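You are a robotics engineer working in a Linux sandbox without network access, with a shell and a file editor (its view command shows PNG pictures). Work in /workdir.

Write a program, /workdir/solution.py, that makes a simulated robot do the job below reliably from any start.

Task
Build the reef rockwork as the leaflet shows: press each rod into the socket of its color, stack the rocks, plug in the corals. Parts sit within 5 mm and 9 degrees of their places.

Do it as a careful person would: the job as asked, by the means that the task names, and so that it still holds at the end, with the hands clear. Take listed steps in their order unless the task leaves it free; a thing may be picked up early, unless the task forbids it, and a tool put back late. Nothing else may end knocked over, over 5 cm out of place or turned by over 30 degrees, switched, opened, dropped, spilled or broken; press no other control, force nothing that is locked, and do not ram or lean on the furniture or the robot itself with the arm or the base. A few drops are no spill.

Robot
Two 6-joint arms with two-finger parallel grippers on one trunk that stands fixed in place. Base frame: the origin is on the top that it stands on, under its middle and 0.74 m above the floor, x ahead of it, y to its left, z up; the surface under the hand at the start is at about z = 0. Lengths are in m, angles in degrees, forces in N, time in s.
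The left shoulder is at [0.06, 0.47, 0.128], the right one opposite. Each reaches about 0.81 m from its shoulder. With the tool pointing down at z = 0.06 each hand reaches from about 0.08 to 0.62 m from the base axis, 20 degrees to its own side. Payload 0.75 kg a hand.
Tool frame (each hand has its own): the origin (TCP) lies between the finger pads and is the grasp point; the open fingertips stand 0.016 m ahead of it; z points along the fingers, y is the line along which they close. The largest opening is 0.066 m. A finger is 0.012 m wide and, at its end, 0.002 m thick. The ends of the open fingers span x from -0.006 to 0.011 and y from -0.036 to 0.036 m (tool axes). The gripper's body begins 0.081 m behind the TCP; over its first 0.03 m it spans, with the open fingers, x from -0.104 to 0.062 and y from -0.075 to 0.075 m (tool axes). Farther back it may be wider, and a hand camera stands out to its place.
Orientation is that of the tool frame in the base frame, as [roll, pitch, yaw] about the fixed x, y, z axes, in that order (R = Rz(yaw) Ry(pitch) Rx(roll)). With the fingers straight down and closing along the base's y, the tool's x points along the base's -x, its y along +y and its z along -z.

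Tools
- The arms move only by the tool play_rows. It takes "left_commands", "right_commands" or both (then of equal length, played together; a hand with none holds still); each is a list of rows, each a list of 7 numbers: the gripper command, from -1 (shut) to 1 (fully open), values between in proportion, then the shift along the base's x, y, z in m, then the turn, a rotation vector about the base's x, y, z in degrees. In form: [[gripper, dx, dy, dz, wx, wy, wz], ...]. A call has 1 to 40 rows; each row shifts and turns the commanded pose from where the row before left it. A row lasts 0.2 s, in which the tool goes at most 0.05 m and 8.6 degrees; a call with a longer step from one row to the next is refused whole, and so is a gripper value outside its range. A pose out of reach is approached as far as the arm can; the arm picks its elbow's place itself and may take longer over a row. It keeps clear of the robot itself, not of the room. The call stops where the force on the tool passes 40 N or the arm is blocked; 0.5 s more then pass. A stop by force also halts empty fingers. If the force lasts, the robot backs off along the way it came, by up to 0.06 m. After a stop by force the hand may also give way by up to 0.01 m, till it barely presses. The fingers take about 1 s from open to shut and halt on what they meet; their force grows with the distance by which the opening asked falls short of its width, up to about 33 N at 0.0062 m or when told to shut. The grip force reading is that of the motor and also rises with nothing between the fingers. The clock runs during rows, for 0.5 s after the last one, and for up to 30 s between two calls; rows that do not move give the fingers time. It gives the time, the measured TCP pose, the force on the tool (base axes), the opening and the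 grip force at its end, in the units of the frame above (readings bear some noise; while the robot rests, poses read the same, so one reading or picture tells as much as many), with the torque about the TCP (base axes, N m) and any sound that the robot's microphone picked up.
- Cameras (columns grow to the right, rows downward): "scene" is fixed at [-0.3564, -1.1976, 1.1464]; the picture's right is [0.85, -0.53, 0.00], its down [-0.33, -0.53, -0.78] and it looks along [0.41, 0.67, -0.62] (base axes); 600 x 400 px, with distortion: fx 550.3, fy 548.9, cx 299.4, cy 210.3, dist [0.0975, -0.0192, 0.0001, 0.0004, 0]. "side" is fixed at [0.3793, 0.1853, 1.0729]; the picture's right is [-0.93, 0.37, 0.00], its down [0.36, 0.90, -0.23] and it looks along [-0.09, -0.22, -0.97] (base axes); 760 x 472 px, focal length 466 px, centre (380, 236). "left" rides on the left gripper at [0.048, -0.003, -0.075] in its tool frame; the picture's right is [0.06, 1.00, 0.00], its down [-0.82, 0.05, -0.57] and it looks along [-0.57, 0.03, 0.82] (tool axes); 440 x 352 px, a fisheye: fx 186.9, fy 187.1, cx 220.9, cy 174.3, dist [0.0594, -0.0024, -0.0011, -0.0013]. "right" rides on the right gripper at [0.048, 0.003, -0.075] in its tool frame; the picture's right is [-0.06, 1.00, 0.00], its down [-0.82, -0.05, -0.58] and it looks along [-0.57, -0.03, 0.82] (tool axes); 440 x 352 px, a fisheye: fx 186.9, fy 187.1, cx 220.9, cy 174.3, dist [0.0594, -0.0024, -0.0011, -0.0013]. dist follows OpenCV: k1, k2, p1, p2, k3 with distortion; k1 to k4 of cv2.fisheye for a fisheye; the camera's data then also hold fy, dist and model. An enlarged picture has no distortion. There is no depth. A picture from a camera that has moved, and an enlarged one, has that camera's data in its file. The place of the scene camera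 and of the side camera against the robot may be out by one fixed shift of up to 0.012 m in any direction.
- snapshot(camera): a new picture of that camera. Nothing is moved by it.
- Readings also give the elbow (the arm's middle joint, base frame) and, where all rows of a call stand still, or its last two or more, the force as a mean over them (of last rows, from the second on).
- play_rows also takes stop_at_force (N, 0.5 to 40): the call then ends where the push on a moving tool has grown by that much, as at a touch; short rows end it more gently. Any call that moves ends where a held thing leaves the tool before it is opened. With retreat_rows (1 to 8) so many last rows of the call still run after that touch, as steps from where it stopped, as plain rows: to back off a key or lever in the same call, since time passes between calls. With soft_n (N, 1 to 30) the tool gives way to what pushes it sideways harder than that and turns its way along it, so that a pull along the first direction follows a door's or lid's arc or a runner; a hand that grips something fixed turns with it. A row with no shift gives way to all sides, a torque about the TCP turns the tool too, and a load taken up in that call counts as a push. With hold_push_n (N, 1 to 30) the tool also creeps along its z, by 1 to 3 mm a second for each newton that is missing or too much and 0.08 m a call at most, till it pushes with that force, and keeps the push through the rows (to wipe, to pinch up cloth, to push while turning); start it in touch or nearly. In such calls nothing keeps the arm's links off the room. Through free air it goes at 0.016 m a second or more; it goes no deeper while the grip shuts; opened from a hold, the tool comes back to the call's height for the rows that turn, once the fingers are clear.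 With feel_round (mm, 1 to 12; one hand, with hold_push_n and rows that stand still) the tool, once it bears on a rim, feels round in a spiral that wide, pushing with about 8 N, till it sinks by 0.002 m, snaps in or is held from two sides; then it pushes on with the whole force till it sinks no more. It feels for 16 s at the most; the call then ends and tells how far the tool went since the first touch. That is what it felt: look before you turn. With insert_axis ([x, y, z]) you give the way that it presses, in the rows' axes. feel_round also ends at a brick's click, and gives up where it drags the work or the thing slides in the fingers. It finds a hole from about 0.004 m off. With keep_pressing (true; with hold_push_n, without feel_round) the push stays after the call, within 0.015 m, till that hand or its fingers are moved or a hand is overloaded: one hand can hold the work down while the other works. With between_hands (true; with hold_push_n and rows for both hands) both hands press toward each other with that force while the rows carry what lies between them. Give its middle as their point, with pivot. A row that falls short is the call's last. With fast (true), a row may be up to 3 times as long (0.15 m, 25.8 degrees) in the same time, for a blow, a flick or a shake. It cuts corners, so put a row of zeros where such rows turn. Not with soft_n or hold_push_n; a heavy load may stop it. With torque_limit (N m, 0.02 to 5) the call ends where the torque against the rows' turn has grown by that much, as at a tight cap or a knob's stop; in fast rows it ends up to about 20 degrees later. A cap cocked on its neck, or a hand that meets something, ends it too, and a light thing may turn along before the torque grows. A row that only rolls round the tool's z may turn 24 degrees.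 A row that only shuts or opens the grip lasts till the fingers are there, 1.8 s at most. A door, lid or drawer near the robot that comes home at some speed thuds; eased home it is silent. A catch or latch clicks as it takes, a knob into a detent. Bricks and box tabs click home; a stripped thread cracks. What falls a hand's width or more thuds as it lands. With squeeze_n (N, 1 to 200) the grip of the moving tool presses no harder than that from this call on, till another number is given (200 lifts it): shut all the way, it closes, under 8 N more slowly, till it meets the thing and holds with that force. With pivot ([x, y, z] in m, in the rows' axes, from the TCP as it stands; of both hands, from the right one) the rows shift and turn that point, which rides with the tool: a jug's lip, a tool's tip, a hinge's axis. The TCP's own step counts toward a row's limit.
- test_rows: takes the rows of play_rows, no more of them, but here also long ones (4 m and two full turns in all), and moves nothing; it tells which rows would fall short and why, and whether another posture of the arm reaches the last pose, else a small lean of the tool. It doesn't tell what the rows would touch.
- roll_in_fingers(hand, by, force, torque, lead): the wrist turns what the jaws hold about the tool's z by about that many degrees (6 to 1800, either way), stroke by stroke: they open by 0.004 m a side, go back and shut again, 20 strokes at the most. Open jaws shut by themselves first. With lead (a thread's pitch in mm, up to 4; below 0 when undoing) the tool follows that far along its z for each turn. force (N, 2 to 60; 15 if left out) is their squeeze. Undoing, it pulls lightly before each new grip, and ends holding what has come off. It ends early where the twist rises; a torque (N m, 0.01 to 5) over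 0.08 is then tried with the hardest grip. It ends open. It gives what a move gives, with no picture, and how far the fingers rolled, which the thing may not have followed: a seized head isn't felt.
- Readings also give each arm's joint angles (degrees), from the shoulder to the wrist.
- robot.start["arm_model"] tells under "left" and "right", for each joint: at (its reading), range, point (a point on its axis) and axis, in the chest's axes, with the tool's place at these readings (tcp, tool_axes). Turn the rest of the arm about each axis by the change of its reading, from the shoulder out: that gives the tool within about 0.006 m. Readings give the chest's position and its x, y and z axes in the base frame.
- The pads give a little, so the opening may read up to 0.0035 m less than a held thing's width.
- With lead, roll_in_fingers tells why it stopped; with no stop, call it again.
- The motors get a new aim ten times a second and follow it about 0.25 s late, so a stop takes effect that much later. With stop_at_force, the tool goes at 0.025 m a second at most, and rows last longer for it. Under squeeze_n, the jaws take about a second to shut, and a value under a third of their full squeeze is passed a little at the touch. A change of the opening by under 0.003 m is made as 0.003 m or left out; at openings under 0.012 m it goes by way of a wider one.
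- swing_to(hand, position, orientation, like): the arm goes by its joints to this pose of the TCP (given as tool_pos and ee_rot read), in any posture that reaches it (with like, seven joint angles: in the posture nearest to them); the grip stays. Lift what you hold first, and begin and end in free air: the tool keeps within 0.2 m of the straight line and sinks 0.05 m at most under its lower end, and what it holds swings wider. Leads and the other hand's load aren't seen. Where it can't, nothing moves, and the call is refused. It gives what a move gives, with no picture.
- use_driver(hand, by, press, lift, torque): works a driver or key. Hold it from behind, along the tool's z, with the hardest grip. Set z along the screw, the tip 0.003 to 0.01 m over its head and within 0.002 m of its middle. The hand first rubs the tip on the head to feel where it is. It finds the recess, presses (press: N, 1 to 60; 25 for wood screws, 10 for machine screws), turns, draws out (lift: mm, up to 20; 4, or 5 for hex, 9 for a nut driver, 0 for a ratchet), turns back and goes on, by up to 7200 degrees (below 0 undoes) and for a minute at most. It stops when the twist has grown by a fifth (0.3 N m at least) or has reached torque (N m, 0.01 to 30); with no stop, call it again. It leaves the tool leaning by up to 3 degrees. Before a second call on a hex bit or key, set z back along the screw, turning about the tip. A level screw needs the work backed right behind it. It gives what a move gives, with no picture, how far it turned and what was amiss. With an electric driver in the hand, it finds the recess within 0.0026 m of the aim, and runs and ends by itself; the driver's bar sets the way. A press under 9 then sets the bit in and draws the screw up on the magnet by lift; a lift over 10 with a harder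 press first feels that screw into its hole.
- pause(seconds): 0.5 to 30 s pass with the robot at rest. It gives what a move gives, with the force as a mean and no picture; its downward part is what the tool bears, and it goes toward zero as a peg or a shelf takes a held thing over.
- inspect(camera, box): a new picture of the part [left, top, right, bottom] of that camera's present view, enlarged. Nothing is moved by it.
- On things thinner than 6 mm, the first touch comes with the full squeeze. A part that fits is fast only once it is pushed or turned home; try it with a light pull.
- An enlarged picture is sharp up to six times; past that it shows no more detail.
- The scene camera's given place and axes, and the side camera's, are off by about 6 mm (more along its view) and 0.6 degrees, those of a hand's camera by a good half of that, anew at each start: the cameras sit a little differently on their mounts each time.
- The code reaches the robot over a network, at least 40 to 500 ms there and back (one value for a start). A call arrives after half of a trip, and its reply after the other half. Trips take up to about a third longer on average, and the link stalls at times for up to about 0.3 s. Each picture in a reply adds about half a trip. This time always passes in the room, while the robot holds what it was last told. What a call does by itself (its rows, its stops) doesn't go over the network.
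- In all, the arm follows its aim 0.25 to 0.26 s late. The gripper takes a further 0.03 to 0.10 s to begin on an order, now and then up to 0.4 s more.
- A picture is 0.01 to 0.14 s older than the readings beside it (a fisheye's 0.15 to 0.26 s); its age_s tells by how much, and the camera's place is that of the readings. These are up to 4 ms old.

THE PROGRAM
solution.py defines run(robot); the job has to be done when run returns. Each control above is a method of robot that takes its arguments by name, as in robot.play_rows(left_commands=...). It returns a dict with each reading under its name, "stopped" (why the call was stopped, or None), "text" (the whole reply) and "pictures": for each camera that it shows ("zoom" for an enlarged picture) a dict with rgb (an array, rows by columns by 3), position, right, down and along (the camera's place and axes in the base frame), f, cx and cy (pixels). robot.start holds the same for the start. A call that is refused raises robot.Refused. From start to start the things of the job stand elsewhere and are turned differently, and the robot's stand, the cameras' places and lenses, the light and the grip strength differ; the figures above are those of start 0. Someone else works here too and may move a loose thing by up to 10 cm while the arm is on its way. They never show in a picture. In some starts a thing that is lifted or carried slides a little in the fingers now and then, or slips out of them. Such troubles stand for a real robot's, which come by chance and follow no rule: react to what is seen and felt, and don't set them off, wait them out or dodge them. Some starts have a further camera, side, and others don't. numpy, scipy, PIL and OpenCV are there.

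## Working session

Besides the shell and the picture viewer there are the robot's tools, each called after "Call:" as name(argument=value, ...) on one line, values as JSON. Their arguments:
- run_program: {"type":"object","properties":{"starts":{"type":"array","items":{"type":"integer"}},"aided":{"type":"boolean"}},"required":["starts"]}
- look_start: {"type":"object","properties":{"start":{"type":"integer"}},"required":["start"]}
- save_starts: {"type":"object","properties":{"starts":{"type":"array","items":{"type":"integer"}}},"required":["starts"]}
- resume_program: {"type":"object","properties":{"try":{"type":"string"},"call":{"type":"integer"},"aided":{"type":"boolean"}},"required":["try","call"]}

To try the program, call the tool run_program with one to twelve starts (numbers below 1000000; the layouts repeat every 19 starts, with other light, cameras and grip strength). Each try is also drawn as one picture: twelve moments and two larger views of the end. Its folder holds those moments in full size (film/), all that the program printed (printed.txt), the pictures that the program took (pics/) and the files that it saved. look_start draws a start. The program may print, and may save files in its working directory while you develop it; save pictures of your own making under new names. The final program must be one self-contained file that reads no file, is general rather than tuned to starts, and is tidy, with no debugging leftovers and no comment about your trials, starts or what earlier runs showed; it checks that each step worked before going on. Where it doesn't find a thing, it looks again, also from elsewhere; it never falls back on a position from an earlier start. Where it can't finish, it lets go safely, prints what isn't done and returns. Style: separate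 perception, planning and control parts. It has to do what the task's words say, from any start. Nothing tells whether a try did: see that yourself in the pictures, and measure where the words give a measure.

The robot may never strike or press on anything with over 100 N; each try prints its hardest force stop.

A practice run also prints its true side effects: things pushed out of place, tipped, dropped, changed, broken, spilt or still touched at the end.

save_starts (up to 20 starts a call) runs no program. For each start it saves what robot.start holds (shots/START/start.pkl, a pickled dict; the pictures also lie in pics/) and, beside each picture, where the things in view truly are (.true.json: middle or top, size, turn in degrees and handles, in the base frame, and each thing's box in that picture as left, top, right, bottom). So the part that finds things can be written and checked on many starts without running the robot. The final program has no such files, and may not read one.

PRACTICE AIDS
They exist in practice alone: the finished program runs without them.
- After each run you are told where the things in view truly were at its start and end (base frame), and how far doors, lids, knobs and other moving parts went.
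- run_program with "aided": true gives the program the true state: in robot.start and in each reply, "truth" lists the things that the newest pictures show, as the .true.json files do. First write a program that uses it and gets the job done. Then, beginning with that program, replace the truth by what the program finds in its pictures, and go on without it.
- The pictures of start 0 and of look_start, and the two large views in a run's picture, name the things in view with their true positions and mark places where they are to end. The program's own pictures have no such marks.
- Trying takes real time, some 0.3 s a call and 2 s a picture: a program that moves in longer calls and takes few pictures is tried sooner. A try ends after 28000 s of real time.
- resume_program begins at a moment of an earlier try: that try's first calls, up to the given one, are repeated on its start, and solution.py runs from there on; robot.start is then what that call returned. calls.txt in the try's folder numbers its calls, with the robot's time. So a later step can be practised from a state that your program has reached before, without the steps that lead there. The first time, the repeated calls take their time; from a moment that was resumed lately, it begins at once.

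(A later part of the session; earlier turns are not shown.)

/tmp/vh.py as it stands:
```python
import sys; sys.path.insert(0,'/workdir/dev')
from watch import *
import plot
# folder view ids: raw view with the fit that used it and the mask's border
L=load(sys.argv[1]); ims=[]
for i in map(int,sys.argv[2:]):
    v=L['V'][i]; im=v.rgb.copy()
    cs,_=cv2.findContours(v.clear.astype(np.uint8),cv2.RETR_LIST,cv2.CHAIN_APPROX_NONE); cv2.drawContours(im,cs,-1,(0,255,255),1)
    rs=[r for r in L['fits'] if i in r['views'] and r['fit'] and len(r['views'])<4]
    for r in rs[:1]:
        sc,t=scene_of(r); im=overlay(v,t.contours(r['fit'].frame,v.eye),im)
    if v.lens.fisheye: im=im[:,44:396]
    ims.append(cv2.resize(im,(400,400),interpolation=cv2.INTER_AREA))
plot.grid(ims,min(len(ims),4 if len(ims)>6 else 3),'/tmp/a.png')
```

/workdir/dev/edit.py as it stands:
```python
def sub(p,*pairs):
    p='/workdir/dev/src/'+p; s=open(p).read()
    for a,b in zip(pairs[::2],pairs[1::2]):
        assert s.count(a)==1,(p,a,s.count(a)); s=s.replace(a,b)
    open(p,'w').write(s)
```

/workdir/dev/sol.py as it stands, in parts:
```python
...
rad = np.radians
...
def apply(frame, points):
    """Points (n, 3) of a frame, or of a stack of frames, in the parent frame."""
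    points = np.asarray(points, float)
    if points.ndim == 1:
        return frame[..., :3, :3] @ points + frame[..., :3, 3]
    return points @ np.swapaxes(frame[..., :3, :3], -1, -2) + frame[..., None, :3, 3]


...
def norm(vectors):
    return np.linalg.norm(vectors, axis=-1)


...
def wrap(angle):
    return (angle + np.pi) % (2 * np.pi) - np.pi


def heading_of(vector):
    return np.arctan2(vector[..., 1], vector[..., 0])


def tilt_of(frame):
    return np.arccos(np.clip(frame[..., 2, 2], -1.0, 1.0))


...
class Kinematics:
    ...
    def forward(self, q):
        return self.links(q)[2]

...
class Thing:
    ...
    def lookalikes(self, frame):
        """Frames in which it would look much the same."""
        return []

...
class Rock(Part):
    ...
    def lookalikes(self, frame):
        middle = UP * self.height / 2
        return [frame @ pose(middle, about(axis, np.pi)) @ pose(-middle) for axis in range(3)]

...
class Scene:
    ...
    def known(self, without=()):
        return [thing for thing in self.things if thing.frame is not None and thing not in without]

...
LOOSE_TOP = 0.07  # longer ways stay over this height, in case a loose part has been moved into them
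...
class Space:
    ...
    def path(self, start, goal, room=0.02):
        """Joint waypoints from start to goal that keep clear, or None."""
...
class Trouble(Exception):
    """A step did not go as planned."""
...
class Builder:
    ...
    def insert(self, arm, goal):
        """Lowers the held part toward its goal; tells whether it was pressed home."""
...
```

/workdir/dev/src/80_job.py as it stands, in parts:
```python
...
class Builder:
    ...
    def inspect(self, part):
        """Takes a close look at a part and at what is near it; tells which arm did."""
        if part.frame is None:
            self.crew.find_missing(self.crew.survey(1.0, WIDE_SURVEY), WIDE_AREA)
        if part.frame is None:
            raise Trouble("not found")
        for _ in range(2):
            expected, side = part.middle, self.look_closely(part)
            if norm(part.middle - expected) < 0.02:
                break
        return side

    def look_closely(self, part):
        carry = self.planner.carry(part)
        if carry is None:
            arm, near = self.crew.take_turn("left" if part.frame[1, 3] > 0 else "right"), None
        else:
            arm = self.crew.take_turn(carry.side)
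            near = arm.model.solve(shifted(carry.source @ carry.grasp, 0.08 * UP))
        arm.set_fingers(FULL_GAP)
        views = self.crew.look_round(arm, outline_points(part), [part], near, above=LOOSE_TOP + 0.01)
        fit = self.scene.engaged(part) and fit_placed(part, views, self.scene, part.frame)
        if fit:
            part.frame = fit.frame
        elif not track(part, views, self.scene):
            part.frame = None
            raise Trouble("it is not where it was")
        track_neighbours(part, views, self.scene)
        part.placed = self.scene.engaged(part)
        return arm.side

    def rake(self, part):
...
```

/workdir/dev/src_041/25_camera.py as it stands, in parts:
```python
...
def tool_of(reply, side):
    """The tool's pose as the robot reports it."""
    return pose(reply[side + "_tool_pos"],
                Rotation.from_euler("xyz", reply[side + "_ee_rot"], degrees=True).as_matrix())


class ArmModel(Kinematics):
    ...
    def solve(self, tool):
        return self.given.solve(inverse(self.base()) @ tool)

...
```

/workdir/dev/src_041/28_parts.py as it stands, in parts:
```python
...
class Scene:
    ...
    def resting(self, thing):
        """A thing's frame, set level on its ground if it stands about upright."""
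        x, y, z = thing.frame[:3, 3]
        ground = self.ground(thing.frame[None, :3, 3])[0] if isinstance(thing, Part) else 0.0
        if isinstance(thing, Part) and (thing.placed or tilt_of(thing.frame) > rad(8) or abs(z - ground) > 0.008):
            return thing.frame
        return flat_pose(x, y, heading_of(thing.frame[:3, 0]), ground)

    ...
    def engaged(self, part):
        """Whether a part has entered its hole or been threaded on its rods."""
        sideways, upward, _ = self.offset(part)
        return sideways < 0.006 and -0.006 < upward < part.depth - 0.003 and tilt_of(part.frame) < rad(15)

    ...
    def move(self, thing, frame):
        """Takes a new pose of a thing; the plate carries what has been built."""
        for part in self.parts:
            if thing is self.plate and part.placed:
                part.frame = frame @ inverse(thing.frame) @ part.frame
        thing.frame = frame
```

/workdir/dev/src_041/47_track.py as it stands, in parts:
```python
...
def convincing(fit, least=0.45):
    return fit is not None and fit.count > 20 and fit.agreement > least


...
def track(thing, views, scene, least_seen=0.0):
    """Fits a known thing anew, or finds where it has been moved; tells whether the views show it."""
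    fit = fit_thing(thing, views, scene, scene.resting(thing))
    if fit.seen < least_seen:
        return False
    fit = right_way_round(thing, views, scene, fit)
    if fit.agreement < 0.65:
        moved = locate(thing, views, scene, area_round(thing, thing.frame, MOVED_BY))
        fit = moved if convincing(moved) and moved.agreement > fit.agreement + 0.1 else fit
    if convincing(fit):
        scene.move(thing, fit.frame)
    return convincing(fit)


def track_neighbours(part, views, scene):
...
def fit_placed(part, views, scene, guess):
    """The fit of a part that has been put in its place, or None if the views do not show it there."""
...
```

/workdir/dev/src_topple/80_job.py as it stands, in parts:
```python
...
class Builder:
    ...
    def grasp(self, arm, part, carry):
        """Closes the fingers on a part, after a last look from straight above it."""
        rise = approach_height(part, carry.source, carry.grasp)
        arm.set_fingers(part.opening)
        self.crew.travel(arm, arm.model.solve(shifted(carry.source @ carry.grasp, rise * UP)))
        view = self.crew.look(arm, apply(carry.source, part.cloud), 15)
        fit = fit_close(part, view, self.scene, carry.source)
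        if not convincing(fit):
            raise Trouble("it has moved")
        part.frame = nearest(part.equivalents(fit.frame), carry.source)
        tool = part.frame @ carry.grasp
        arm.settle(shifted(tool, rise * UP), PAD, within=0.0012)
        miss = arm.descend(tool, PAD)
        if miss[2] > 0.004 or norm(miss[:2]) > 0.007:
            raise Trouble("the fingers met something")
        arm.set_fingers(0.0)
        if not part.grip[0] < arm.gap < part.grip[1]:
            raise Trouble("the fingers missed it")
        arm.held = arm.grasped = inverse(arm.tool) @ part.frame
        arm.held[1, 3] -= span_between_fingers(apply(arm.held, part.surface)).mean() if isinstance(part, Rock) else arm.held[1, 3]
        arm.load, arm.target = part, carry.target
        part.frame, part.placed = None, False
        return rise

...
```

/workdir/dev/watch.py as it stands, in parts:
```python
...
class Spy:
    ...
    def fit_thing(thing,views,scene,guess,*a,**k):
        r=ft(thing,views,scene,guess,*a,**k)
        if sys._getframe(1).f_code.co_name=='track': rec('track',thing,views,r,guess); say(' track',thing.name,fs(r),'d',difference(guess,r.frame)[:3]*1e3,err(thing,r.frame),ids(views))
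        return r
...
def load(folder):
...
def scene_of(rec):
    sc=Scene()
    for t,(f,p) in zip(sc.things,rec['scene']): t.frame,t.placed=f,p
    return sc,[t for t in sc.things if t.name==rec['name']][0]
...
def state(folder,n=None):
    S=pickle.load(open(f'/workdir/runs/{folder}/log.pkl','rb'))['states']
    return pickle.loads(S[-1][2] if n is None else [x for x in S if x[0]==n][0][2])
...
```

```bash
cd /workdir && cut -c1-190 runs/043_start1046/trace.txt | grep -v END | head -60
```

```text
 699    0 == grey rock real 918
 699    0  carry None 2s
 703 1278  track grey rock a0.75 s0.97 n267 d [-3.8  0.5 -0.1] err [-0.1  0.2 -0.1] tilt 0/0 yaw 2 [0, 1]
 703 1278  track plate a0.69 s0.30 n335 d [-0.9  0.   0. ] err [-2.1 -0.1  0. ] tilt 0/0 yaw -0 [0, 1]
 703 1278  carry None 2s
 703 1278  stroke ('right', array([-40. , -69.3])) 1s
 710 1304  settle [-2.7  0.4 -3.6]
 716 1311  down [-2.7  0.4 12.4] 0:1(1.5 -0.8 12.6) 5:6(0.9 -1.7 6.4) 0:1(2.1 0.6 7.0) 5:5(1.2 0.6 5.8) 5:8(1.4 0.8 5.6) 0:0(0.5 0.5 6.0)
 718 1314 ** moved grey rock [0.463, 0.096, 0.023] 92.0 22 -> [0.455, 0.088, 0.027] 102.0 46
 719 1316 ** moved grey rock [0.455, 0.088, 0.027] 102.0 46 -> [0.45, 0.075, 0.024] 140.0 84
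 722 1320 == grey rock real 960
 722 1320  carry left pitch -0 roll 0  0s
 727 1334  track grey rock a0.04 s0.98 n271 d [-5.5  6.6 -1.1] err [-18.5 -37.4  -5.1] tilt 0/90 yaw -65 [2, 3]
 727 1334 locate grey rock a0.76 s0.70 n153 err [-1.3 -1.   3. ] tilt 87/90 yaw 176 4s [2, 3]
 727 1334  track plate a0.83 s0.45 n504 d [-0.5 -0.1  0. ] err [-1.7 -0.2  0. ] tilt 0/0 yaw -0 [2, 3]
 727 1334  carry None 0s
 731 1345  track grey rock a0.66 s1.00 n220 d [ 0.3 -0.5 -1. ] err [-0.8 -1.6 -0. ] tilt 93/90 yaw -180 [4, 5]
 731 1345  track plate a0.82 s0.55 n632 d [-0.1  0.2  0. ] err [-1.4  0.1  0. ] tilt 0/0 yaw -0 [4, 5]
 731 1345  carry None 0s
 731 1345  stroke ('right', array([-20.7, -77.3])) 3s
 737 1367  settle [0.8 0.6 1.2]
 742 1372  down [ 0.8  0.6 17.2] 0:0(0.9 -0.1 14.1) 0:0(-0.1 -1.5 9.8) 0:4(1.1 0.2 9.7) 2:5(1.0 -0.0 9.4) 0:0(0.8 0.4 11.6)
 745 1377 ** moved grey rock [0.436, 0.061, 0.026] 166.0 128 -> [0.416, 0.049, 0.018] -163.0 180
 748 1381 == grey rock real 1011
 748 1381  carry left pitch -165 roll -88 STOP [200. -80.] 3s
 753 1397  track grey rock a0.09 s1.00 n248 d [4.9 8.5 0.6] err [ 12.3 -42.6   5. ] tilt 87/180 yaw -34 [6, 7]
 753 1397 locate grey rock a0.78 s0.87 n240 err [-1.3 -0.7 -0.9] tilt 176/180 yaw 2 1s [6, 7]
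 753 1397  track plate a0.99 s0.08 n81 d [-0.2  0.1  0. ] err [-1.4  0.1  0. ] tilt 0/0 yaw -0 [6, 7]
 753 1397  carry None 0s
 757 1404  track grey rock a0.83 s0.92 n253 d [-0.5  0.7  0.8] err [-1.5 -1.2 -0.2] tilt 177/180 yaw 0 [8, 9]
 757 1404  track plate a0.92 s0.18 n158 d [-0.7 -0.5  0. ] err [-1.9 -0.6  0. ] tilt 0/0 yaw -0 [8, 9]
 757 1404  carry None 0s
 757 1404  stroke ('right', array([  0., -80.])) 4s
 763 1428  settle [ 0.7 -0.2 -0.6]
 769 1435  down [ 0.7 -0.2 15.4] 0:1(0.5 -0.0 12.9) 0:1(0.4 -0.0 12.6) 4:1(-1.6 -3.5 2.7) 0:2(0.2 -0.3 3.0) 3:10(1.3 0.1 2.4) 0:2(2.5 0.9 3.1)
 770 1436 ** moved grey rock [0.416, 0.049, 0.019] -164.0 175 -> [0.414, 0.037, 0.019] -165.0 178
 771 1438 ** moved grey rock [0.414, 0.037, 0.019] -165.0 178 -> [0.413, 0.02, 0.019] -165.0 178
 772 1439 ** moved grey rock [0.413, 0.02, 0.019] -165.0 178 -> [0.413, 0.002, 0.019] -165.0 178
 773 1440 ** moved grey rock [0.413, 0.002, 0.019] -165.0 178 -> [0.413, -0.015, 0.019] -165.0 178
 774 1442 ** moved grey rock [0.413, -0.015, 0.019] -165.0 178 -> [0.413, -0.03, 0.019] -165.0 178
 775 1444 == grey rock real 1064
 775 1444  carry right pitch -153 roll -2 STOP [260. -80.] 7s
 780 1458  track grey rock a0.77 s1.00 n276 d [-3.4 -4.2 -0.7] err [-1.8 -1.3 -0.9] tilt 175/180 yaw 2 [10, 11]
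 780 1458  track plate a0.55 s0.14 n157 d [-0.9 -2.   0. ] err [-2.2 -2.1  0. ] tilt 0/0 yaw 0 [10, 11]
 780 1458  carry right pitch -154 roll 2 STOP [260. -80.] 6s
 782 1468  close a0.88 s1.00 n138 d [-0.8  1.2  0.3] err [-2.4 -1.2 -0.5] tilt 176/180 yaw 1 12
 785 1473  settle [-1.1  0.2  1. ]
 789 1479  held a0.92 s0.55 n60 gap 46.4 d [-0.6 -0.1  2. ] [ 0.3  1.1 -0.5] err [-0.7 -2.6 -2.1] tilt 177/180 yaw 1 13
 791 1486  held a0.66 s0.54 n59 gap 46.4 d [-0.2 -0.2  0.2] [-0.1  0.1 -0.1] err [-1.4 -0.8  1.5] tilt 50/46 yaw -1 14
 793 1493  close a0.86 s0.91 n126 d [-0.4  0.   0.9] err [-1.8 -0.5  1.5] tilt 49/46 yaw -2 15
 795 1497  settle [-0.1 -0.3  0.8]
 802 1507  held a0.94 s0.70 n96 gap 49.7 d [ 0.2 -0.7  0.8] [ 1.   1.7 -0.8] err [-1.9 -1.6  0.5] tilt 47/46 yaw -1 16
 805 1516  held a0.90 s0.70 n96 gap 49.7 d [ 0.2 -0.7  1.3] [ 1.   1.7 -1.2] err [-1.6 -1.7  0.1] tilt 1/1 yaw -1 17
 813 1525  down [ 1.4  0.4 16.3] 0:0(1.4 -0.0 13.9) 0:0(1.2 0.9 10.4) 0:1(0.8 2.3 5.5) 0:3(0.6 0.4 4.3) 0:4(0.5 -0.5 4.1) 2:7(0.6 -0.9 4.0) 0:-1(2.1 -0.9 4.3)
 815 1528 == grey rock real 1151
 815 1528  carry right pitch -0 roll 0  0s
 820 1542  track grey rock a0.76 s1.00 n276 d [0.2 1.  0.2] err [-1.7 -0.9  0.2] tilt 0/0 yaw 2 [18, 19]
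 820 1542  track plate a0.88 s0.40 n425 d [0.6 0.5 0. ] err [-0.7  0.4  0. ] tilt 0/0 yaw 0 [18, 19]
 820 1542  track orange polyp coral a0.69 s0.66 n121 d [ 2.4 -0.7  1.7] err [-0.8 -1.3  1.7] tilt 0/0 [18, 19]
 820 1542  carry right pitch -0 roll 0  0s
```

```bash
cd /workdir && awk '$1>=487 && $1<=565' runs/036_start1015/trace.txt | cut -c1-150; grep "END long" runs/03[6-8]*/trace.txt runs/041*/trace.txt | cut -c1-100; grep -h "END.*rock" runs/03[6-8]*/trace.txt runs/041*/trace.txt | grep -v " t[0-3] y-\?[0-5]$" | cut -c1-100
```

```text
 489  875  plate a0.97 s0.64 n830 err [-1.  -2.1  0. ] tilt 0/0 yaw -0 [139, 140]
 489  875  built orange rod a1.00 s0.57 n105 d [0.2 0.3 0.8] err [-0.9 -1.9  0.8] tilt 0/0 [139, 140]
 489  875  built yellow rod a0.80 s0.37 n64 d [ 0.3 -0.   1.2] err [-0.9 -2.1  1.2] tilt 0/180 [139, 140]
 490  878 CHAOS drop long arch rock from [305.2 137.8 130.3]
 494  883 CHAOS lands [0.386, 0.148, 0.015] -110.0 180
 494  883 PRINT long arch rock: dropped on purpose
 498  890 == long arch rock real 895
 523  926 locate long arch rock a0.90 s0.87 n579 err [-2.  -1.8 -0.1] tilt 0/180 yaw 1 6s 
 523  926  built long arch rock a0.20 s0.45 n795 d [-1.2  1.1  3.4] err [-140.5  -38.    63.4] tilt 0/180 yaw 18 [141, 142, 143, 144, 145, 146, 147, 1
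 523  926  carry left pitch 10 roll 0  0s
 529  948  track long arch rock a0.68 s0.93 n310 d [-0.4  0.5  0.3] err [-2.5 -1.4  0.3] tilt 1/180 yaw 1 [153, 154]
 529  948  track plate a0.84 s0.56 n646 d [-0.1 -0.   0. ] err [-1.1 -2.1  0. ] tilt 0/0 yaw 0 [153, 154]
 529  948  track pink rock a0.96 s0.45 n124 d [ 9.2 -3.5 -0.6] err [-1.5  0.  -0.6] tilt 0/0 yaw 1 [153, 154]
 529  948  carry left pitch 10 roll 0  0s
 531  952  close a0.71 s0.93 n154 d [0.8 0.4 0.7] err [-1.7 -1.2  1. ] tilt 2/180 yaw 1 155
 534  957  settle [ 0.5  0.1 -0.5]
 538  963  held a0.65 s0.81 n134 gap 26.9 d [ 0.8 -1.   0.8] [ 0.3 -0.9 -1. ] err [-2.1 -1.8  0.1] tilt 1/179 yaw 1 156
 542  971  plate a0.97 s0.59 n770 err [-1.  -2.1  0. ] tilt 0/0 yaw 0 [157, 158]
 542  971  built orange rod a1.00 s0.57 n102 d [0.1 0.1 1. ] err [-1. -2.  1.] tilt 0/0 [157, 158]
 542  971  built yellow rod a0.79 s0.39 n67 d [0.3 0.1 1.3] err [-0.9 -2.   1.3] tilt 0/180 [157, 158]
 545  974  held a0.78 s0.73 n122 gap 26.7 d [ 1.4 -1.   0.2] [ 0.3 -0.8 -0.9] err [-1.  -1.4  2.1] tilt 0/179 yaw 1 160
 549  982  settle [ 0.3 -0.2 -0.2]
 557  991  down [ 0.3 -0.2 49.8] 0:-1(0.4 -0.0 46.0) 0:2(0.6 0.3 45.5) 4:-1(-1.3 1.8 37.6) 0:1(-0.9 0.1 21.1) 0:1(-0.4 0.2 5.5) 0:9(-0.7 0.3 1.6) 0:7(
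 563 1001  built long arch rock a0.59 s0.95 n314 d [ 0.6  0.3 -0.5] err [-0.7 -0.8  1.2] tilt 0/180 yaw 1 [161, 162]
 563 1001  check True 0.7 1.2 0.4 TRUE [ 1.  -0.7  0. ] t180 y0
 563 1001 == pink rock real 1009
 563 1001  carry left pitch -0 roll 0  0s
runs/036_start1014/trace.txt:  54  102 END long arch rock [ 276.7 -150.8  -60. ] t0 y142
runs/036_start1015/trace.txt:1072 1884 END long arch rock [1.  0.3 0. ] t180 y0
runs/036_start1016/trace.txt:1088 1952 END long arch rock [0.6 0.9 0. ] t0 y0
runs/036_start1017/trace.txt:1506 2926 END long arch rock [-1.  -0.3  0. ] t180 y0
runs/037_start1014/trace.txt: 693 1160 END long arch rock [ 0.1 -0.7  0. ] t0 y-179
runs/037_start1018/trace.txt: 585  977 END long arch rock [-0.4 -0.4  0. ] t0 y0
runs/037_start1019/trace.txt: 602 1078 END long arch rock [1. 0. 0.] t0 y0
runs/037_start1020/trace.txt: 588 1000 END long arch rock [1.  0.4 0. ] t0 y0
runs/037_start1025/trace.txt: 583  959 END long arch rock [ 0.  -1.1  0. ] t0 y0
runs/037_start1026/trace.txt: 671 1045 END long arch rock [-0.5  0.2  0. ] t0 y0
runs/038_start1032/trace.txt: 632 1154 END long arch rock [1.7 0.6 0. ] t0 y-180
runs/038_start1033/trace.txt: 827 1430 END long arch rock [ 1.4 -0.2  0. ] t0 y-180
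runs/038_start1034/trace.txt: 618 1023 END long arch rock [-0.   1.3  0. ] t0 y0
runs/038_start1035/trace.txt: 587  961 END long arch rock [ 0.4 -0.1  0. ] t0 y0
runs/038_start1036/trace.txt: 588  972 END long arch rock [ 1.  -1.3  0. ] t0 y0
runs/038_start1041/trace.txt: 632 1102 END long arch rock [-0.4  0.3  0. ] t0 y0
runs/038_start1042/trace.txt: 684 1302 END long arch rock [1.5 0.7 0. ] t0 y0
runs/038_start1043/trace.txt: 584  996 END long arch rock [-1.5  0.3  0. ] t0 y0
runs/041_start1044/trace.txt:1709 3121 END long arch rock [ 0.9 -0.   0. ] t0 y0
runs/041_start1046/trace.txt: 800 1499 END long arch rock [-0.6 -0.   0. ] t0 y0
runs/041_start1049/trace.txt:1147 2367 END long arch rock [0.9 1.  0. ] t0 y-180
runs/041_start1055/trace.txt: 418  856 END long arch rock [-212.1  111.4  -60. ] t0 y60
  54  102 END white rock [-332.   204.6  -18. ] t0 y68
  54  102 END beige rock [-229.6  381.2  -18. ] t0 y-40
  54  102 END purple rock [-322.8  225.   -18. ] t0 y99
  54  102 END long arch rock [ 276.7 -150.8  -60. ] t0 y142
  54  102 END pink rock [ 245.3 -320.1  -90. ] t0 y123
  54  102 END grey rock [ 99.3 186.2 -68. ] t0 y24
1072 1884 END long arch rock [1.  0.3 0. ] t180 y0
1506 2926 END long arch rock [-1.  -0.3  0. ] t180 y0
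 693 1160 END long arch rock [ 0.1 -0.7  0. ] t0 y-179
 632 1154 END long arch rock [1.7 0.6 0. ] t0 y-180
 827 1430 END long arch rock [ 1.4 -0.2  0. ] t0 y-180
1709 3121 END grey rock [-435.8   83.8  -64. ] t99 y83
 800 1499 END grey rock [-224.    92.3  -68. ] t0 y-145
1147 2367 END long arch rock [0.9 1.  0. ] t0 y-180
 418  856 END white rock [-67.2 220.9 -12. ] t80 y33
 418  856 END beige rock [266.2 183.1 -18. ] t0 y-91
 418  856 END purple rock [ 171.  -173.8  -18. ] t0 y-36
 418  856 END long arch rock [-212.1  111.4  -60. ] t0 y60
 418  856 END pink rock [-288.1  226.7  -90. ] t0 y107
 418  856 END grey rock [-504.  119.  -68.] t0 y68
```

```bash
cd /workdir && cat > /tmp/lk2.py <<'E'
import sys,glob; sys.path.insert(0,'/workdir/dev')
from watch import *
rows=[]
for f in sys.argv[1:]:
    L=load(f); seen=set(); st=L['states']
    for r in L['fits']:
        cur=[s[1] for s in st if s[0]<=r['n']]
        if r['kind']=='track' and 'rock' in r['name'] and cur and cur[-1]==r['name'] and len(r['views'])==2 and r['n'] not in seen:
            seen.add(r['n']); sc,p=scene_of(r); v=L['V'][r['views']]; t=r['truth'].get(p.name)
            if t is None or t['tilt'] not in (0,180) or r['fit'].agreement<.4: continue
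            fits=[r['fit']]+[fit_thing(p,v,sc,fr) for fr in p.lookalikes(r['fit'].frame)]
            def right(fr):
                if abs(np.degrees(tilt_of(fr))-t['tilt'])>30: return False
                return 'arch' in p.name or abs(wrap(heading_of(fr[:3,0])-rad(t['yaw'])))<.5
            ok=[x.agreement for x in fits if right(x.frame)]; bad=[x.agreement for x in fits if not right(x.frame)]
            if ok: rows.append((max(ok),max(bad),f,r['n'],p.name,t['tilt']))
np.set_printoptions(precision=2)
a=np.array([r[:2] for r in rows]); print(len(a),'right',np.percentile(a[:,0],[5,25,50,75]),'wrong',np.percentile(a[:,1],[50,90,97,100]),'<.8:',(a[:,0]<.8).mean())
for r in sorted(rows,key=lambda r:r[0]-r[1])[:8]: print('%.2f %.2f'%r[:2],*r[2:])
E
time python3 /tmp/lk2.py $(cd runs; ls -d 036* 037* 038* 041* 042* 043*)
```

```text
175 right [0.68 0.85 0.94 0.96] wrong [0.62 0.68 0.72 0.76] <.8: 0.16
0.70 0.76 036_start1017 655 long arch rock 180
0.69 0.68 036_start1015 529 long arch rock 180
0.45 0.36 038_start1032 194 white rock 0
0.64 0.54 041_start1046 696 grey rock 0
0.72 0.63 041_start1046 752 grey rock 0
0.76 0.65 043_start1046 820 grey rock 0
0.48 0.36 038_start1033 455 pink rock 0
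0.81 0.68 038_start1042 474 grey rock 0
real	1m24.:00s
user	1m24.301s
sys	0m0.865s
```

```bash
cd /workdir && python3 - <<'E'
import sys; sys.path.insert(0,'dev')
from edit import sub
sub('47_track.py',
'''    """Fits a known thing anew, or finds where it has been moved; tells whether the views show it."""
    fit = fit_thing(thing, views, scene, scene.resting(thing))
    if fit.seen < least_seen:
        return False
''','''    """Fits a known thing anew, or finds where it has been moved; gives None if the views do not show it."""
    fit = fit_thing(thing, views, scene, scene.resting(thing))
    if fit.seen < least_seen:
        return None
''',
'''    if convincing(fit):
        scene.move(thing, fit.frame)
    return convincing(fit)
''','''    if not convincing(fit):
        return None
    scene.move(thing, fit.frame)
    return fit
''')
sub('80_job.py',
'''            expected, side = part.middle, self.look_closely(part)
            if norm(part.middle - expected) < 0.02:
                break
        return side

    def look_closely(self, part):
''','''            expected, (side, fit) = part.middle, self.look_closely(part)
            if norm(part.middle - expected) < 0.02:
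                break
        if isinstance(part, Rock) and not part.placed and fit.agreement < 0.8:
            side, _ = self.look_closely(part, margin=25)  # enlarged views tell better which way round it lies
        return side

    def look_closely(self, part, margin=None):
''',
'''near, above=LOOSE_TOP + 0.01)
        fit = self.scene.engaged(part) and fit_placed(part, views, self.scene, part.frame)
        if fit:
            part.frame = fit.frame
        elif not track(part, views, self.scene):
            part.frame = None
            raise Trouble("it is not where it was")
        track_neighbours(part, views, self.scene)
        part.placed = self.scene.engaged(part)
        return arm.side
''','''near, LOOSE_TOP + 0.01, margin)
        fit = self.scene.engaged(part) and fit_placed(part, views, self.scene, part.frame) or track(part, views, self.scene)
        if fit is None:
            part.frame = None
            raise Trouble("it is not where it was")
        part.frame = fit.frame
        track_neighbours(part, views, self.scene)
        part.placed = self.scene.engaged(part)
        return arm.side, fit
''')
sub('28_parts.py',
'''        return sideways < 0.006 and -0.006 < upward''','''        play = 0.012 if isinstance(part, Coral) else 0.006  # a coral may stick aslant in its hole
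        return sideways < play and -0.006 < upward''')
E
python3 dev/build.py; n=$(grep -n "CHAOS drop green rod" runs/041_start1049/trace.txt | head -1 | cut -d: -f1); sed -n "$n,+75p" runs/041_start1049/trace.txt | grep -v "track plate\|carry\| plate a" | cut -c1-250
```

```text
 239  552 CHAOS drop green rod from [ 206.5 -125.5  103.7]
 243  558 CHAOS lands [0.031, -0.136, 0.005] 18.0 90
 243  558 PRINT green rod: dropped on purpose
 247  568 == green rod real 652
 278  628 locate green rod a0.99 s0.89 n425 err [ 3.2  1.6 -1.5] tilt 90/90 2s 
 278  628  built green rod a0.24 s0.16 n238 d [ 0.2 -0.1 -1. ] err [213.3  14.2  41. ] tilt 2/90 [81, 82, 83, 84, 85, 86, 87, 88, 89, 90, 91, 92, 93, 94, 95]
 283  644  track green rod a0.98 s1.00 n248 d [0.4 0.5 0. ] err [ 3.6  2.1 -1.4] tilt 90/90 [96, 97]
 283  644  track orange polyp coral a0.00 s0.00 n0 d [0. 0. 0.] err [2. 1. 0.] tilt 0/0 [96, 97]
 286  653  close a0.93 s1.00 n99 d [-1.6  4.  -2.3] err [ 2.1  6.2 -2. ] tilt 88/90 98
 289  660  settle [ 0.8  0.6 -0.3]
 296  669  SLID
 296  669  held a1.00 s0.46 n40 gap 8.6 d [ 7.  -0.2  1.7] [0.1 3.9 0.1] err [ 2.9  0.7 -5.6] tilt 83/90 99
 303  685  held a1.00 s0.45 n39 gap 8.4 d [ 0.1 -0.   0.1] [0.1 0.  0.2] err [-1.2  1.7  1.4] tilt 2/173 103
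 307  695  settle [1.5 0.3 1.1]
 313  703  down [ 1.5  0.3 17.1] 0:-0(1.3 0.6 15.0) 0:6(1.5 0.7 13.5) 0:8(1.0 1.1 13.5) 5:12(0.4 1.2 13.5) 7:13(0.4 1.3 13.5) 0:-0(0.3 1.4 13.5)
 314  703  held a1.00 s0.46 n41 gap 8.4 d [ 0.3 -0.1  0.2] [ 0.3 -0.1  0.4] err [-2.   2.3  1.4] tilt 0/173 104
 316  706  held a1.00 s0.46 n41 gap 8.4 d [ 0.3 -0.2  0.2] [ 0.3 -0.1  0.4] err [-2.   2.1  0.8] tilt 0/173 105
 320  715  settle [-0.7  0.2 -0.8]
 325  722  down [-0.7  0.2 15.2] 0:4(-0.4 0.4 13.4) 0:6(-0.4 0.4 13.4) 5:10(-0.5 0.5 13.4) 9:14(-0.5 0.6 13.4) 0:0(-0.5 0.8 13.3)
 326  722  held a1.00 s0.46 n41 gap 8.4 d [ 0.4 -0.1  0.2] [ 0.3 -0.1  0.4] err [-1.6  2.   1.1] tilt 0/173 106
 328  725  held a1.00 s0.46 n41 gap 8.4 d [ 0.4 -0.2  0.2] [ 0.3 -0.1  0.5] err [-1.5  2.1  1. ] tilt 0/173 107
 330  729  settle [ 0.2 -0.5 -0.5]
 335  736  down [ 0.2 -0.5 15.5] 0:4(0.4 -0.6 13.6) 0:5(0.3 -0.5 13.6) 5:9(-0.1 -0.3 13.7) 9:16(-0.7 0.1 13.5) 0:-0(-1.3 -0.2 13.9)
 336  736  held a1.00 s0.47 n41 gap 8.4 d [ 0.5 -0.3  0.3] [ 0.4 -0.2  0.6] err [-2.   2.4  0.8] tilt 0/172 108
 338  739  held a1.00 s0.47 n41 gap 8.4 d [ 0.6 -0.3  0.2] [ 0.4 -0.2  0.6] err [-2.6  2.6  1.5] tilt 0/172 109
 340  744  settle [ 0.1 -0.2  0.2]
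 345  751  down [ 0.1 -0.2 16.2] 0:5(0.3 0.2 13.8) 0:7(0.1 0.2 13.8) 5:11(0.2 0.2 13.7) 8:16(-1.2 0.6 13.4) 0:1(-1.3 0.7 13.4)
 346  751  held a1.00 s0.46 n41 gap 8.4 d [ 0.9 -0.3  0.3] [ 0.4 -0.3  0.7] err [-2.4  2.7  1.3] tilt 0/170 110
 348  753  held a1.00 s0.46 n41 gap 8.4 d [ 0.9 -0.3  0.3] [ 0.4 -0.3  0.6] err [-2.7  3.   1.6] tilt 1/171 111
 350  758  settle [ 0.1 -0.4 -0. ]
 356  766  down [ 0.1 -0.4 16. ] 0:7(0.3 -0.6 13.4) 0:9(-0.6 0.1 13.4) 4:12(-0.7 0.2 13.4) 6:12(-0.7 0.2 13.4) 8:16(-0.7 0.3 13.4) 0:-1(-0.8 0.4 13.4)
 357  766  held a1.00 s0.47 n41 gap 8.4 d [ 1.1 -0.5  0.3] [ 0.6 -0.4  0.8] err [-3.3  3.2  1.2] tilt 0/169 112
 358  769 PRINT green rod: it does not go in
 361  775 == green rod real 871
 368  790  held a1.00 s0.47 n41 gap 8.4 d [ 1.1 -0.4  0.3] [ 0.4 -0.4  0.6] err [-3.2  3.6  1.8] tilt 1/169 116
 371  798  settle [-0.2 -0.7  0.9]
 377  806  down [-0.2 -0.7 16.9] 0:0(0.2 -1.2 14.9) 0:0(0.6 -0.6 13.5) 0:5(0.7 -0.1 13.6) 5:11(0.6 0.0 13.5) 7:14(0.5 0.2 13.5) 0:-1(0.4 0.4 13.5)
 378  806  held a1.00 s0.47 n42 gap 8.4 d [ 1.2 -0.4  0.3] [ 0.5 -0.4  0.7] err [-3.2  3.4  1.4] tilt 0/168 117
 380  808  held a1.00 s0.47 n42 gap 8.4 d [ 1.2 -0.5  0.3] [ 0.5 -0.4  0.7] err [-3.5  2.5  1.1] tilt 0/168 118
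 382  813  settle [0.2 0.2 1.9]
 389  823  down [ 0.2  0.2 17.9] 0:1(-0.0 0.3 16.4) 0:1(-0.3 -0.2 14.3) 0:5(-0.1 -0.0 13.5) 0:7(0.0 -0.0 13.5) 5:11(-0.1 0.4 13.5) 7:16(-0.5 0.7 13.4) 0:-1(-0.8 0.5 13.4)
 390  823  held a1.00 s0.47 n42 gap 8.4 d [ 1.4 -0.5  0.3] [ 0.5 -0.5  0.8] err [-4.3  2.9  1.2] tilt 0/168 119
 392  825  held a1.00 s0.47 n42 gap 8.4 d [ 1.4 -0.5  0.3] [ 0.5 -0.5  0.8] err [-3.5  3.5  1.2] tilt 0/168 120
 395  832  settle [-0.5  0.1  0.8]
 399  838  down [-0.5  0.1 16.8] 0:4(-1.0 -0.3 13.5) 0:8(-0.8 0.0 13.5) 5:15(-1.4 0.5 13.5) 0:0(-1.3 0.5 13.4)
 400  838  held a1.00 s0.47 n42 gap 8.4 d [ 1.5 -0.4  0.4] [ 0.5 -0.6  0.8] err [-4.4  3.1  1.3] tilt 0/167 121
 402  840  held a1.00 s0.47 n42 gap 8.4 d [ 1.6 -0.5  0.3] [ 0.6 -0.5  0.8] err [-4.   3.3  1.3] tilt 0/167 122
 405  847  settle [ 0.1 -0.4  1.4]
 411  855  down [ 0.1 -0.4 17.4] 0:-0(0.4 -0.3 14.9) 0:5(0.6 -0.1 13.4) 0:7(0.4 -0.1 13.4) 5:13(-1.0 0.5 13.2) 7:14(-1.1 0.5 13.2) 0:-0(-1.3 0.6 13.3)
 412  855  held a1.00 s0.48 n43 gap 8.4 d [ 1.9 -0.6  0.4] [ 0.6 -0.6  0.8] err [-5.3  3.6  1.1] tilt 0/165 123
 414  858  held a1.00 s0.48 n43 gap 8.4 d [ 1.9 -0.5  0.4] [ 0.6 -0.6  0.8] err [-5.1  3.6  1.5] tilt 0/165 124
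 416  862  settle [-0.2  0.6 -0.1]
 421  870  down [-0.2  0.6 15.9] 0:0(0.0 0.6 14.0) 0:7(-0.3 0.1 13.3) 5:13(-0.2 0.2 13.3) 7:15(-0.5 0.5 13.2) 0:1(-0.6 0.7 13.2)
 422  870  held a1.00 s0.48 n43 gap 8.4 d [ 2.  -0.7  0.4] [ 0.6 -0.7  0.9] err [-4.8  3.5  1.9] tilt 0/164 125
 423  872 PRINT green rod: it does not go in
 428  884  held a1.00 s0.49 n44 gap 8.4 d [ 2.  -0.8  0.3] [ 0.6 -0.7  0.9] err [ 1.1  1.6 -7.4] tilt 92/72 126
 434  894  down [-3.5 -3.2 15.6] 0:0(-1.0 0.4 11.9) 0:1(0.2 1.0 9.2) 0:3(1.2 1.6 6.6) 0:6(1.0 1.4 6.7) 0:0(1.5 2.6 8.1)
 436  898 == green rod real 1012
 441  913  track green rod a0.96 s1.00 n252 d [ 1.8 -2.  -2.4] err [2.9 1.3 1.6] tilt 90/90 [127, 128]
 441  913  track pink rock a0.93 s0.32 n88 d [ 1.5  1.1 -1. ] err [ 5.9  1.9 -1. ] tilt 0/0 yaw 1 [127, 128]
 444  920  close a1.00 s1.00 n132 d [ 0.3  0.2 -0.4] err [3.2 1.5 1.5] tilt 90/90 129
 448  929  settle [1.8 0.2 4. ]
 452  935 PRINT green rod: the fingers met something
 455  942 == green rod real 1047
 460  956  track green rod a1.00 s1.00 n246 d [-0.5 -0.3 -0.2] err [2.6 1.2 0.9] tilt 90/90 [130, 131]
 460  956  track pink rock a0.00 s0.00 n0 d [0. 0. 0.] err [4.4 0.9 0. ] tilt 0/0 yaw 0 [130, 131]
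```

```bash
cd /workdir && python3 /tmp/vh.py 041_start1049 98 99 103 124 126 129; n=$(grep -n "CHAOS drop green rod" runs/041_start1049/trace.txt | head -1 | cut -d: -f1); sed -n "$n,+140p" runs/041_start1049/trace.txt | awk '$1<290 || $1>436' | grep -v "track plate\| plate a\|track pink" | cut -c1-200 | sed -n 6,60p
```

```text
 278  628  built green rod a0.24 s0.16 n238 d [ 0.2 -0.1 -1. ] err [213.3  14.2  41. ] tilt 2/90 [81, 82, 83, 84, 85, 86, 87, 88, 89, 90, 91, 92, 93, 94, 95]
 278  628  carry right pitch -47 roll 0  2s
 283  644  track green rod a0.98 s1.00 n248 d [0.4 0.5 0. ] err [ 3.6  2.1 -1.4] tilt 90/90 [96, 97]
 283  644  track orange polyp coral a0.00 s0.00 n0 d [0. 0. 0.] err [2. 1. 0.] tilt 0/0 [96, 97]
 283  644  carry right pitch -55 roll 0  2s
 286  653  close a0.93 s1.00 n99 d [-1.6  4.  -2.3] err [ 2.1  6.2 -2. ] tilt 88/90 98
 289  660  settle [ 0.8  0.6 -0.3]
 441  913  track green rod a0.96 s1.00 n252 d [ 1.8 -2.  -2.4] err [2.9 1.3 1.6] tilt 90/90 [127, 128]
 441  913  carry right pitch 68 roll 0  1s
 444  920  close a1.00 s1.00 n132 d [ 0.3  0.2 -0.4] err [3.2 1.5 1.5] tilt 90/90 129
 448  929  settle [1.8 0.2 4. ]
 452  935 PRINT green rod: the fingers met something
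 455  942 == green rod real 1047
 455  942  carry right pitch -47 roll 0  1s
 460  956  track green rod a1.00 s1.00 n246 d [-0.5 -0.3 -0.2] err [2.6 1.2 0.9] tilt 90/90 [130, 131]
 460  956  carry right pitch 68 roll 0  1s
 463  968  close a1.00 s1.00 n130 d [0.5 0.2 0.3] err [3.2 1.4 1.5] tilt 90/90 132
 466  974  settle [-0.7 -0.   1.2]
 470  980 PRINT green rod: the fingers met something
 473  987 == green rod real 1080
 473  987  carry right pitch -47 roll 0  1s
 478 1001  track green rod a0.99 s1.00 n241 d [-0.6 -0.4 -0.5] err [2.6 0.9 0.8] tilt 90/90 [133, 134]
 478 1001  carry right pitch 68 roll 0  1s
 481 1011  close a1.00 s1.00 n129 d [0.5 0.1 0.5] err [3.2 1.1 1.5] tilt 90/90 135
 483 1016  settle [-0.6  0.7 -0.5]
 487 1022 PRINT green rod: the fingers met something
 490 1028 == green rod real 1112
 490 1028  carry right pitch -47 roll 0  1s
 495 1042  track green rod a0.99 s1.00 n250 d [-0.7 -0.2 -0.5] err [2.5 0.9 0.9] tilt 90/90 [136, 137]
 495 1042  carry right pitch -47 roll 0  1s
 498 1048  close a0.93 s1.00 n95 d [ 2.2 -3.2 -1.7] err [ 4.8 -2.3  1. ] tilt 88/90 138
 501 1055  settle [-0.6 -0.   0.8]
 506 1063  SLID
 506 1063  held a1.00 s0.45 n38 gap 8.4 d [ 4.  -0.1 -2.3] [-0.  -0.5 -0.1] err [ 2.1  0.8 -0.1] tilt 88/90 139
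 513 1080  held a1.00 s0.46 n38 gap 8.4 d [ 0.   0.1 -0.2] [0. 0. 0.] err [4.4 0.3 0.5] tilt 1/177 143
 514 1083  settle [-0.1  0.3 -0.6]
 521 1093 !! None ['heard: snap']
 522 1094  down [-0.1  0.3 15.4] 0:2(1.1 0.1 12.5) 0:4(1.4 -0.2 11.8) 5:2(0.6 -1.2 4.8) 0:0(0.8 -1.0 2.7) 0:6(1.2 -0.8 2.3) 5:11(1.3 -0.8 2.2) 10:18(1.0 -0.7 1.4) 0:0(0.9 -0.8 1.3)
 528 1108  built green rod a0.98 s0.84 n168 d [ 0.5 -0.5  0.6] err [3.3 0.9 0.6] tilt 0/180 [144, 145]
 528 1108  check True 0.0 0.0 0.0 TRUE [ 0.2 -0.5  0. ] t180
 528 1108 == white rock real 1195
 529 1108  accepts True
 529 1108  carry right pitch 30 roll 0  0s
 534 1124  track white rock a0.97 s1.00 n276 d [ 0.4  0.6 -1.5] err [ 1.5  3.2 -1.5] tilt 0/0 yaw 0 [146, 147]
 534 1124  track beige rock a1.00 s0.11 n29 d [ 1.6  0.9 -0. ] err [ 2.3  3.8 -0. ] tilt 0/0 yaw 8 [146, 147]
 534 1124  track orange polyp coral a0.71 s0.54 n93 d [-1.5  9.4 -1.9] err [ 0.5 10.5 -1.9] tilt 0/0 [146, 147]
 535 1124  accepts True
 535 1124  carry right pitch 30 roll 0  0s
 537 1128  close a0.95 s1.00 n138 d [0.4 0.  0. ] err [ 1.8  3.3 -1.4] tilt 0/0 yaw -0 148
 539 1132  settle [ 0.6  0.6 -0.3]
 544 1140  held a0.80 s0.72 n100 gap 54.0 d [-0.5 -0.2 -1. ] [0.1 0.2 0.6] err [ 1.8  2.9 -0.1] tilt 1/0 yaw -0 149
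 548 1149  built orange rod a1.00 s0.63 n139 d [ 0.3  0.1 -0. ] err [ 3.7  1.7 -0. ] tilt 0/0 [150, 151]
 551 1153  held a0.81 s0.72 n99 gap 54.0 d [-0.3 -0.2 -1.2] [0.4 0.3 0.4] err [4.1 2.  0.2] tilt 1/0 yaw -0 153
 555 1163  settle [ 0.3 -0.   2.1]
 570 1185  down [ 0.3 -0.  94.1] 0:-1(-0.1 -0.1 92.0) 0:-1(-0.4 -0.7 87.8) 0:0(-0.0 -0.7 85.8) 0:0(-0.1 -0.8 85.3) 5:2(-0.7 -2.2 76.9) 0:0(-0.4 -1.4 63.5) 0:0(-0.6 -1.6 50.9) 0:-0(-0.4 -1.5 37.4) 0:0(
```

View /tmp/a.png

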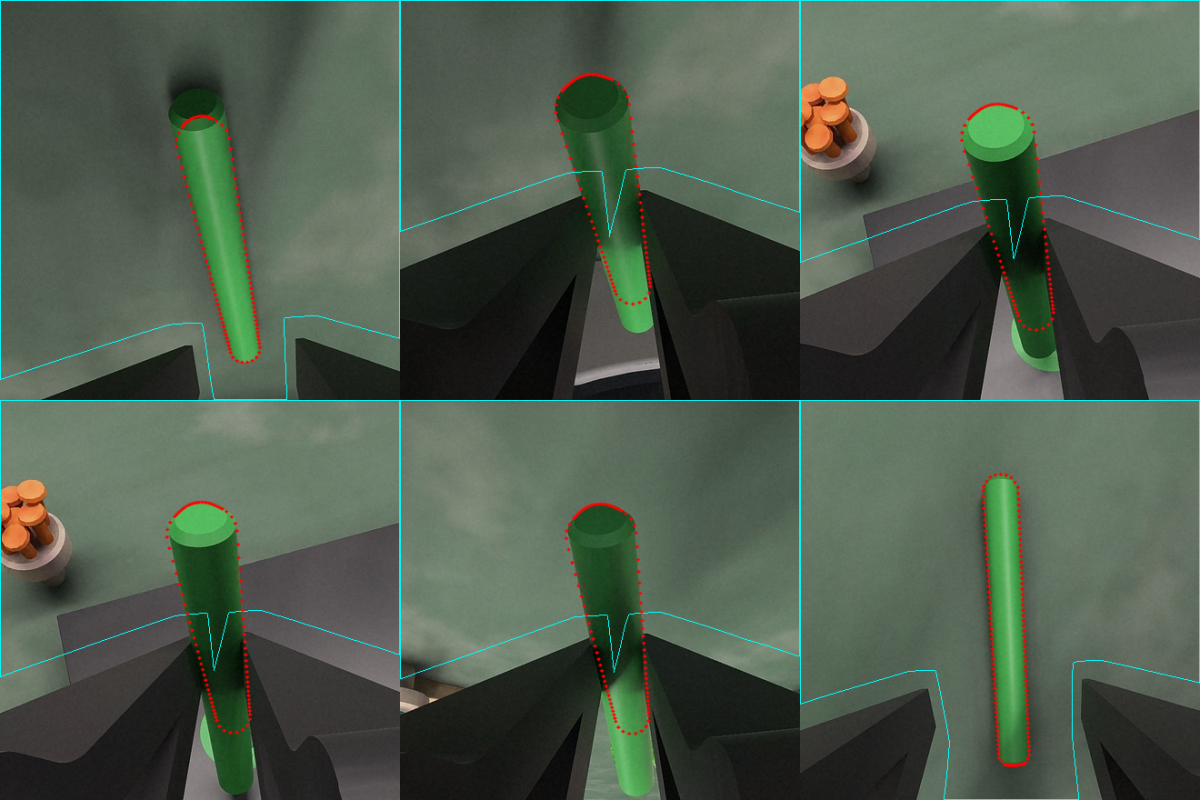

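```bash
cd /workdir && cat > /tmp/c1.py <<'E'
import sys; sys.path.insert(0,'/workdir/dev')
from watch import *
L=load('041_start1049'); b=state('041_start1049',455); m=b.crew.arms['right'].model
np.set_printoptions(precision=1)
for n,kw,o in L['calls']:
    if 446<=n<=453:
        q=m.given.solve(tool_of(o,'right'))+m.offsets; T=m.forward(q)
        print(n,len(kw['right_commands']),np.sum(kw['right_commands'],axis=0)[1:4]*1e3,apply(T,(0.004,0,.016))*1e3,np.degrees(q),o['right_ft_force'],o['stopped'],o['right_finger_gap'])
print(b.scene.parts[2].frame)
for t in b.scene.known(): print(t.name,t.middle*1e3)
E
python3 /tmp/c1.py; sed -n 84,141p dev/src/25_camera.py
```

```text
446 6 [ 1.4 -1.5 -0.2] [ 377.6 -112.9   42. ] [ 57.5  47.3  60.8 -19.7  82.5 -58.9] [2.0, 0.8, 0.3] None 0.0359
447 6 [-1.2  0.3 -1.5] [ 377.3 -114.3   38.2] [ 57.4  47.3  61.7 -19.5  81.7 -58.8] [1.0, 0.9, 0.9] None 0.0359
448 6 [-0.9  1.2  1.1] [ 377.7 -112.1   43.8] [ 57.4  47.1  60.7 -19.3  82.5 -59. ] [1.0, 0.5, 2.0] None 0.0359
449 5 [ -0.8  -0.4 -40.8] [ 375.5 -113.1    4.4] [ 57.7  49.7  64.3 -20.2  76.8 -56.7] [-0.6, 2.0, 7.2] None 0.0354
450 2 [-0.1 -0.  -3. ] [ 375.5 -113.1    4.4] [ 57.8  49.6  64.4 -20.2  76.7 -56.6] [-3.0, -2.2, 10.5] None 0.0354
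451 2 [-0.1 -0.  -3. ] [ 375.9 -112.9    4.5] [ 57.8  49.7  64.3 -20.5  76.7 -56.6] [-0.5, -0.2, 14.9] None 0.0365
452 2 [-0. -0. -0.] [ 375.9 -112.9    4.5] [ 57.9  49.6  64.5 -20.5  76.5 -56.6] [-0.5, 0.1, 15.6] None 0.0365
        return self.given.slack(q - self.offsets)

    def camera(self, motors, errors=None):
        """True camera pose(s) for the motors' readings."""
        errors = self.errors if errors is None else errors
        return self.base(errors) @ self.given.forward(motors + errors[:6]) @ self.mount(errors)

    def clear_pixels(self, lens, gap, load=None):
        """Mask of the pixels that show the room rather than the gripper, its load or the lens's rim."""
        bodies = gripper_corners(gap) + ([] if load is None else [load])
        mask = 1 - lens.silhouette([apply(inverse(self.mount()), body) for body in bodies])
        if lens.fisheye:
            rows, columns = np.indices(mask.shape)
            mask[(np.hypot(columns - lens.centre[0], rows - lens.centre[1]) > 208) | (rows > 315)] = 0
        return mask


def finger_spheres(gap):
    """Spheres (x, y, z, radius) in the tool frame that fill both wedge-shaped fingers."""
    spheres = []
    for z in (0.0135, 0.007, -0.001, -0.011, -0.023, -0.038, -0.056):
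        back = (0.016 - z) / 0.085
        radius = np.clip(0.001 + 0.015 * back, 0.002, 0.011)
        for x in np.linspace(-0.003 - 0.033 * back + radius, 0.008 + 0.018 * back - radius, 3):
            spheres += [(x, side * (gap / 2 + 0.003 * back + radius), z, radius) for side in (-1, 1)]
    return np.array(spheres)


def gripper_corners(gap):
    """Corners of convex pieces, in the tool frame, that cover the fingers with a small margin."""
    pieces = []
    for side, span in itertools.product((-1, 1), ((0.018, -0.01), (-0.01, -0.035), (-0.035, -0.066))):
        corners = []
        for z in span:
            back = (0.016 - z) / 0.085
            corners += [(x, side * (gap / 2 + y), z) for x in (-0.008 - 0.032 * back, 0.0125 + 0.017 * back)
                        for y in (-0.002, 0.005 + 0.034 * back)]
        pieces.append(np.array(corners))
    for side in (-1, 1):  # the sliders that carry them
        pieces.append(np.array(list(itertools.product(
            (-0.045, 0.018), (side * (gap / 2 + 0.012), side * (gap / 2 + 0.06)), (-0.045, -0.072)))))
    return pieces


def box_spheres(low, high, radius=0.009):
    """Spheres that cover the surface of a box."""
    low, high = np.add(low, radius / 2), np.subtract(high, radius / 2)
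    axes = [np.linspace(a, b, int((b - a) / 0.028) + 2) for a, b in zip(low, high)]
    grid = np.array(list(itertools.product(*axes)))
    shell = grid[(np.isclose(grid, low) | np.isclose(grid, high)).any(axis=1)]
    return np.c_[shell, np.full(len(shell), radius)]


PALM_SPHERES = np.vstack([
    box_spheres((-0.034, -0.076, -0.112), (0.026, 0.076, -0.069)),    # the fingers' rail
    box_spheres((0.036, -0.010, -0.099), (0.062, 0.010, -0.077)),     # the fisheye camera
    box_spheres((-0.125, -0.028, -0.140), (-0.068, 0.028, -0.085)),   # the camera housing opposite
    [(0.0, 0.0, z, 0.042) for z in (-0.13, -0.16, -0.2)]])            # the wristTraceback (most recent call last):
  File "/tmp/c1.py", line 8, in <module>
    print(n,len(kw['right_commands']),np.sum(kw['right_commands'],axis=0)[1:4]*1e3,apply(T,(0.004,0,.016))*1e3,np.degrees(q),o['right_ft_force'],o['stopped'],o['right_finger_gap'])
                ~~^^^^^^^^^^^^^^^^^^
KeyError: 'right_commands'
```

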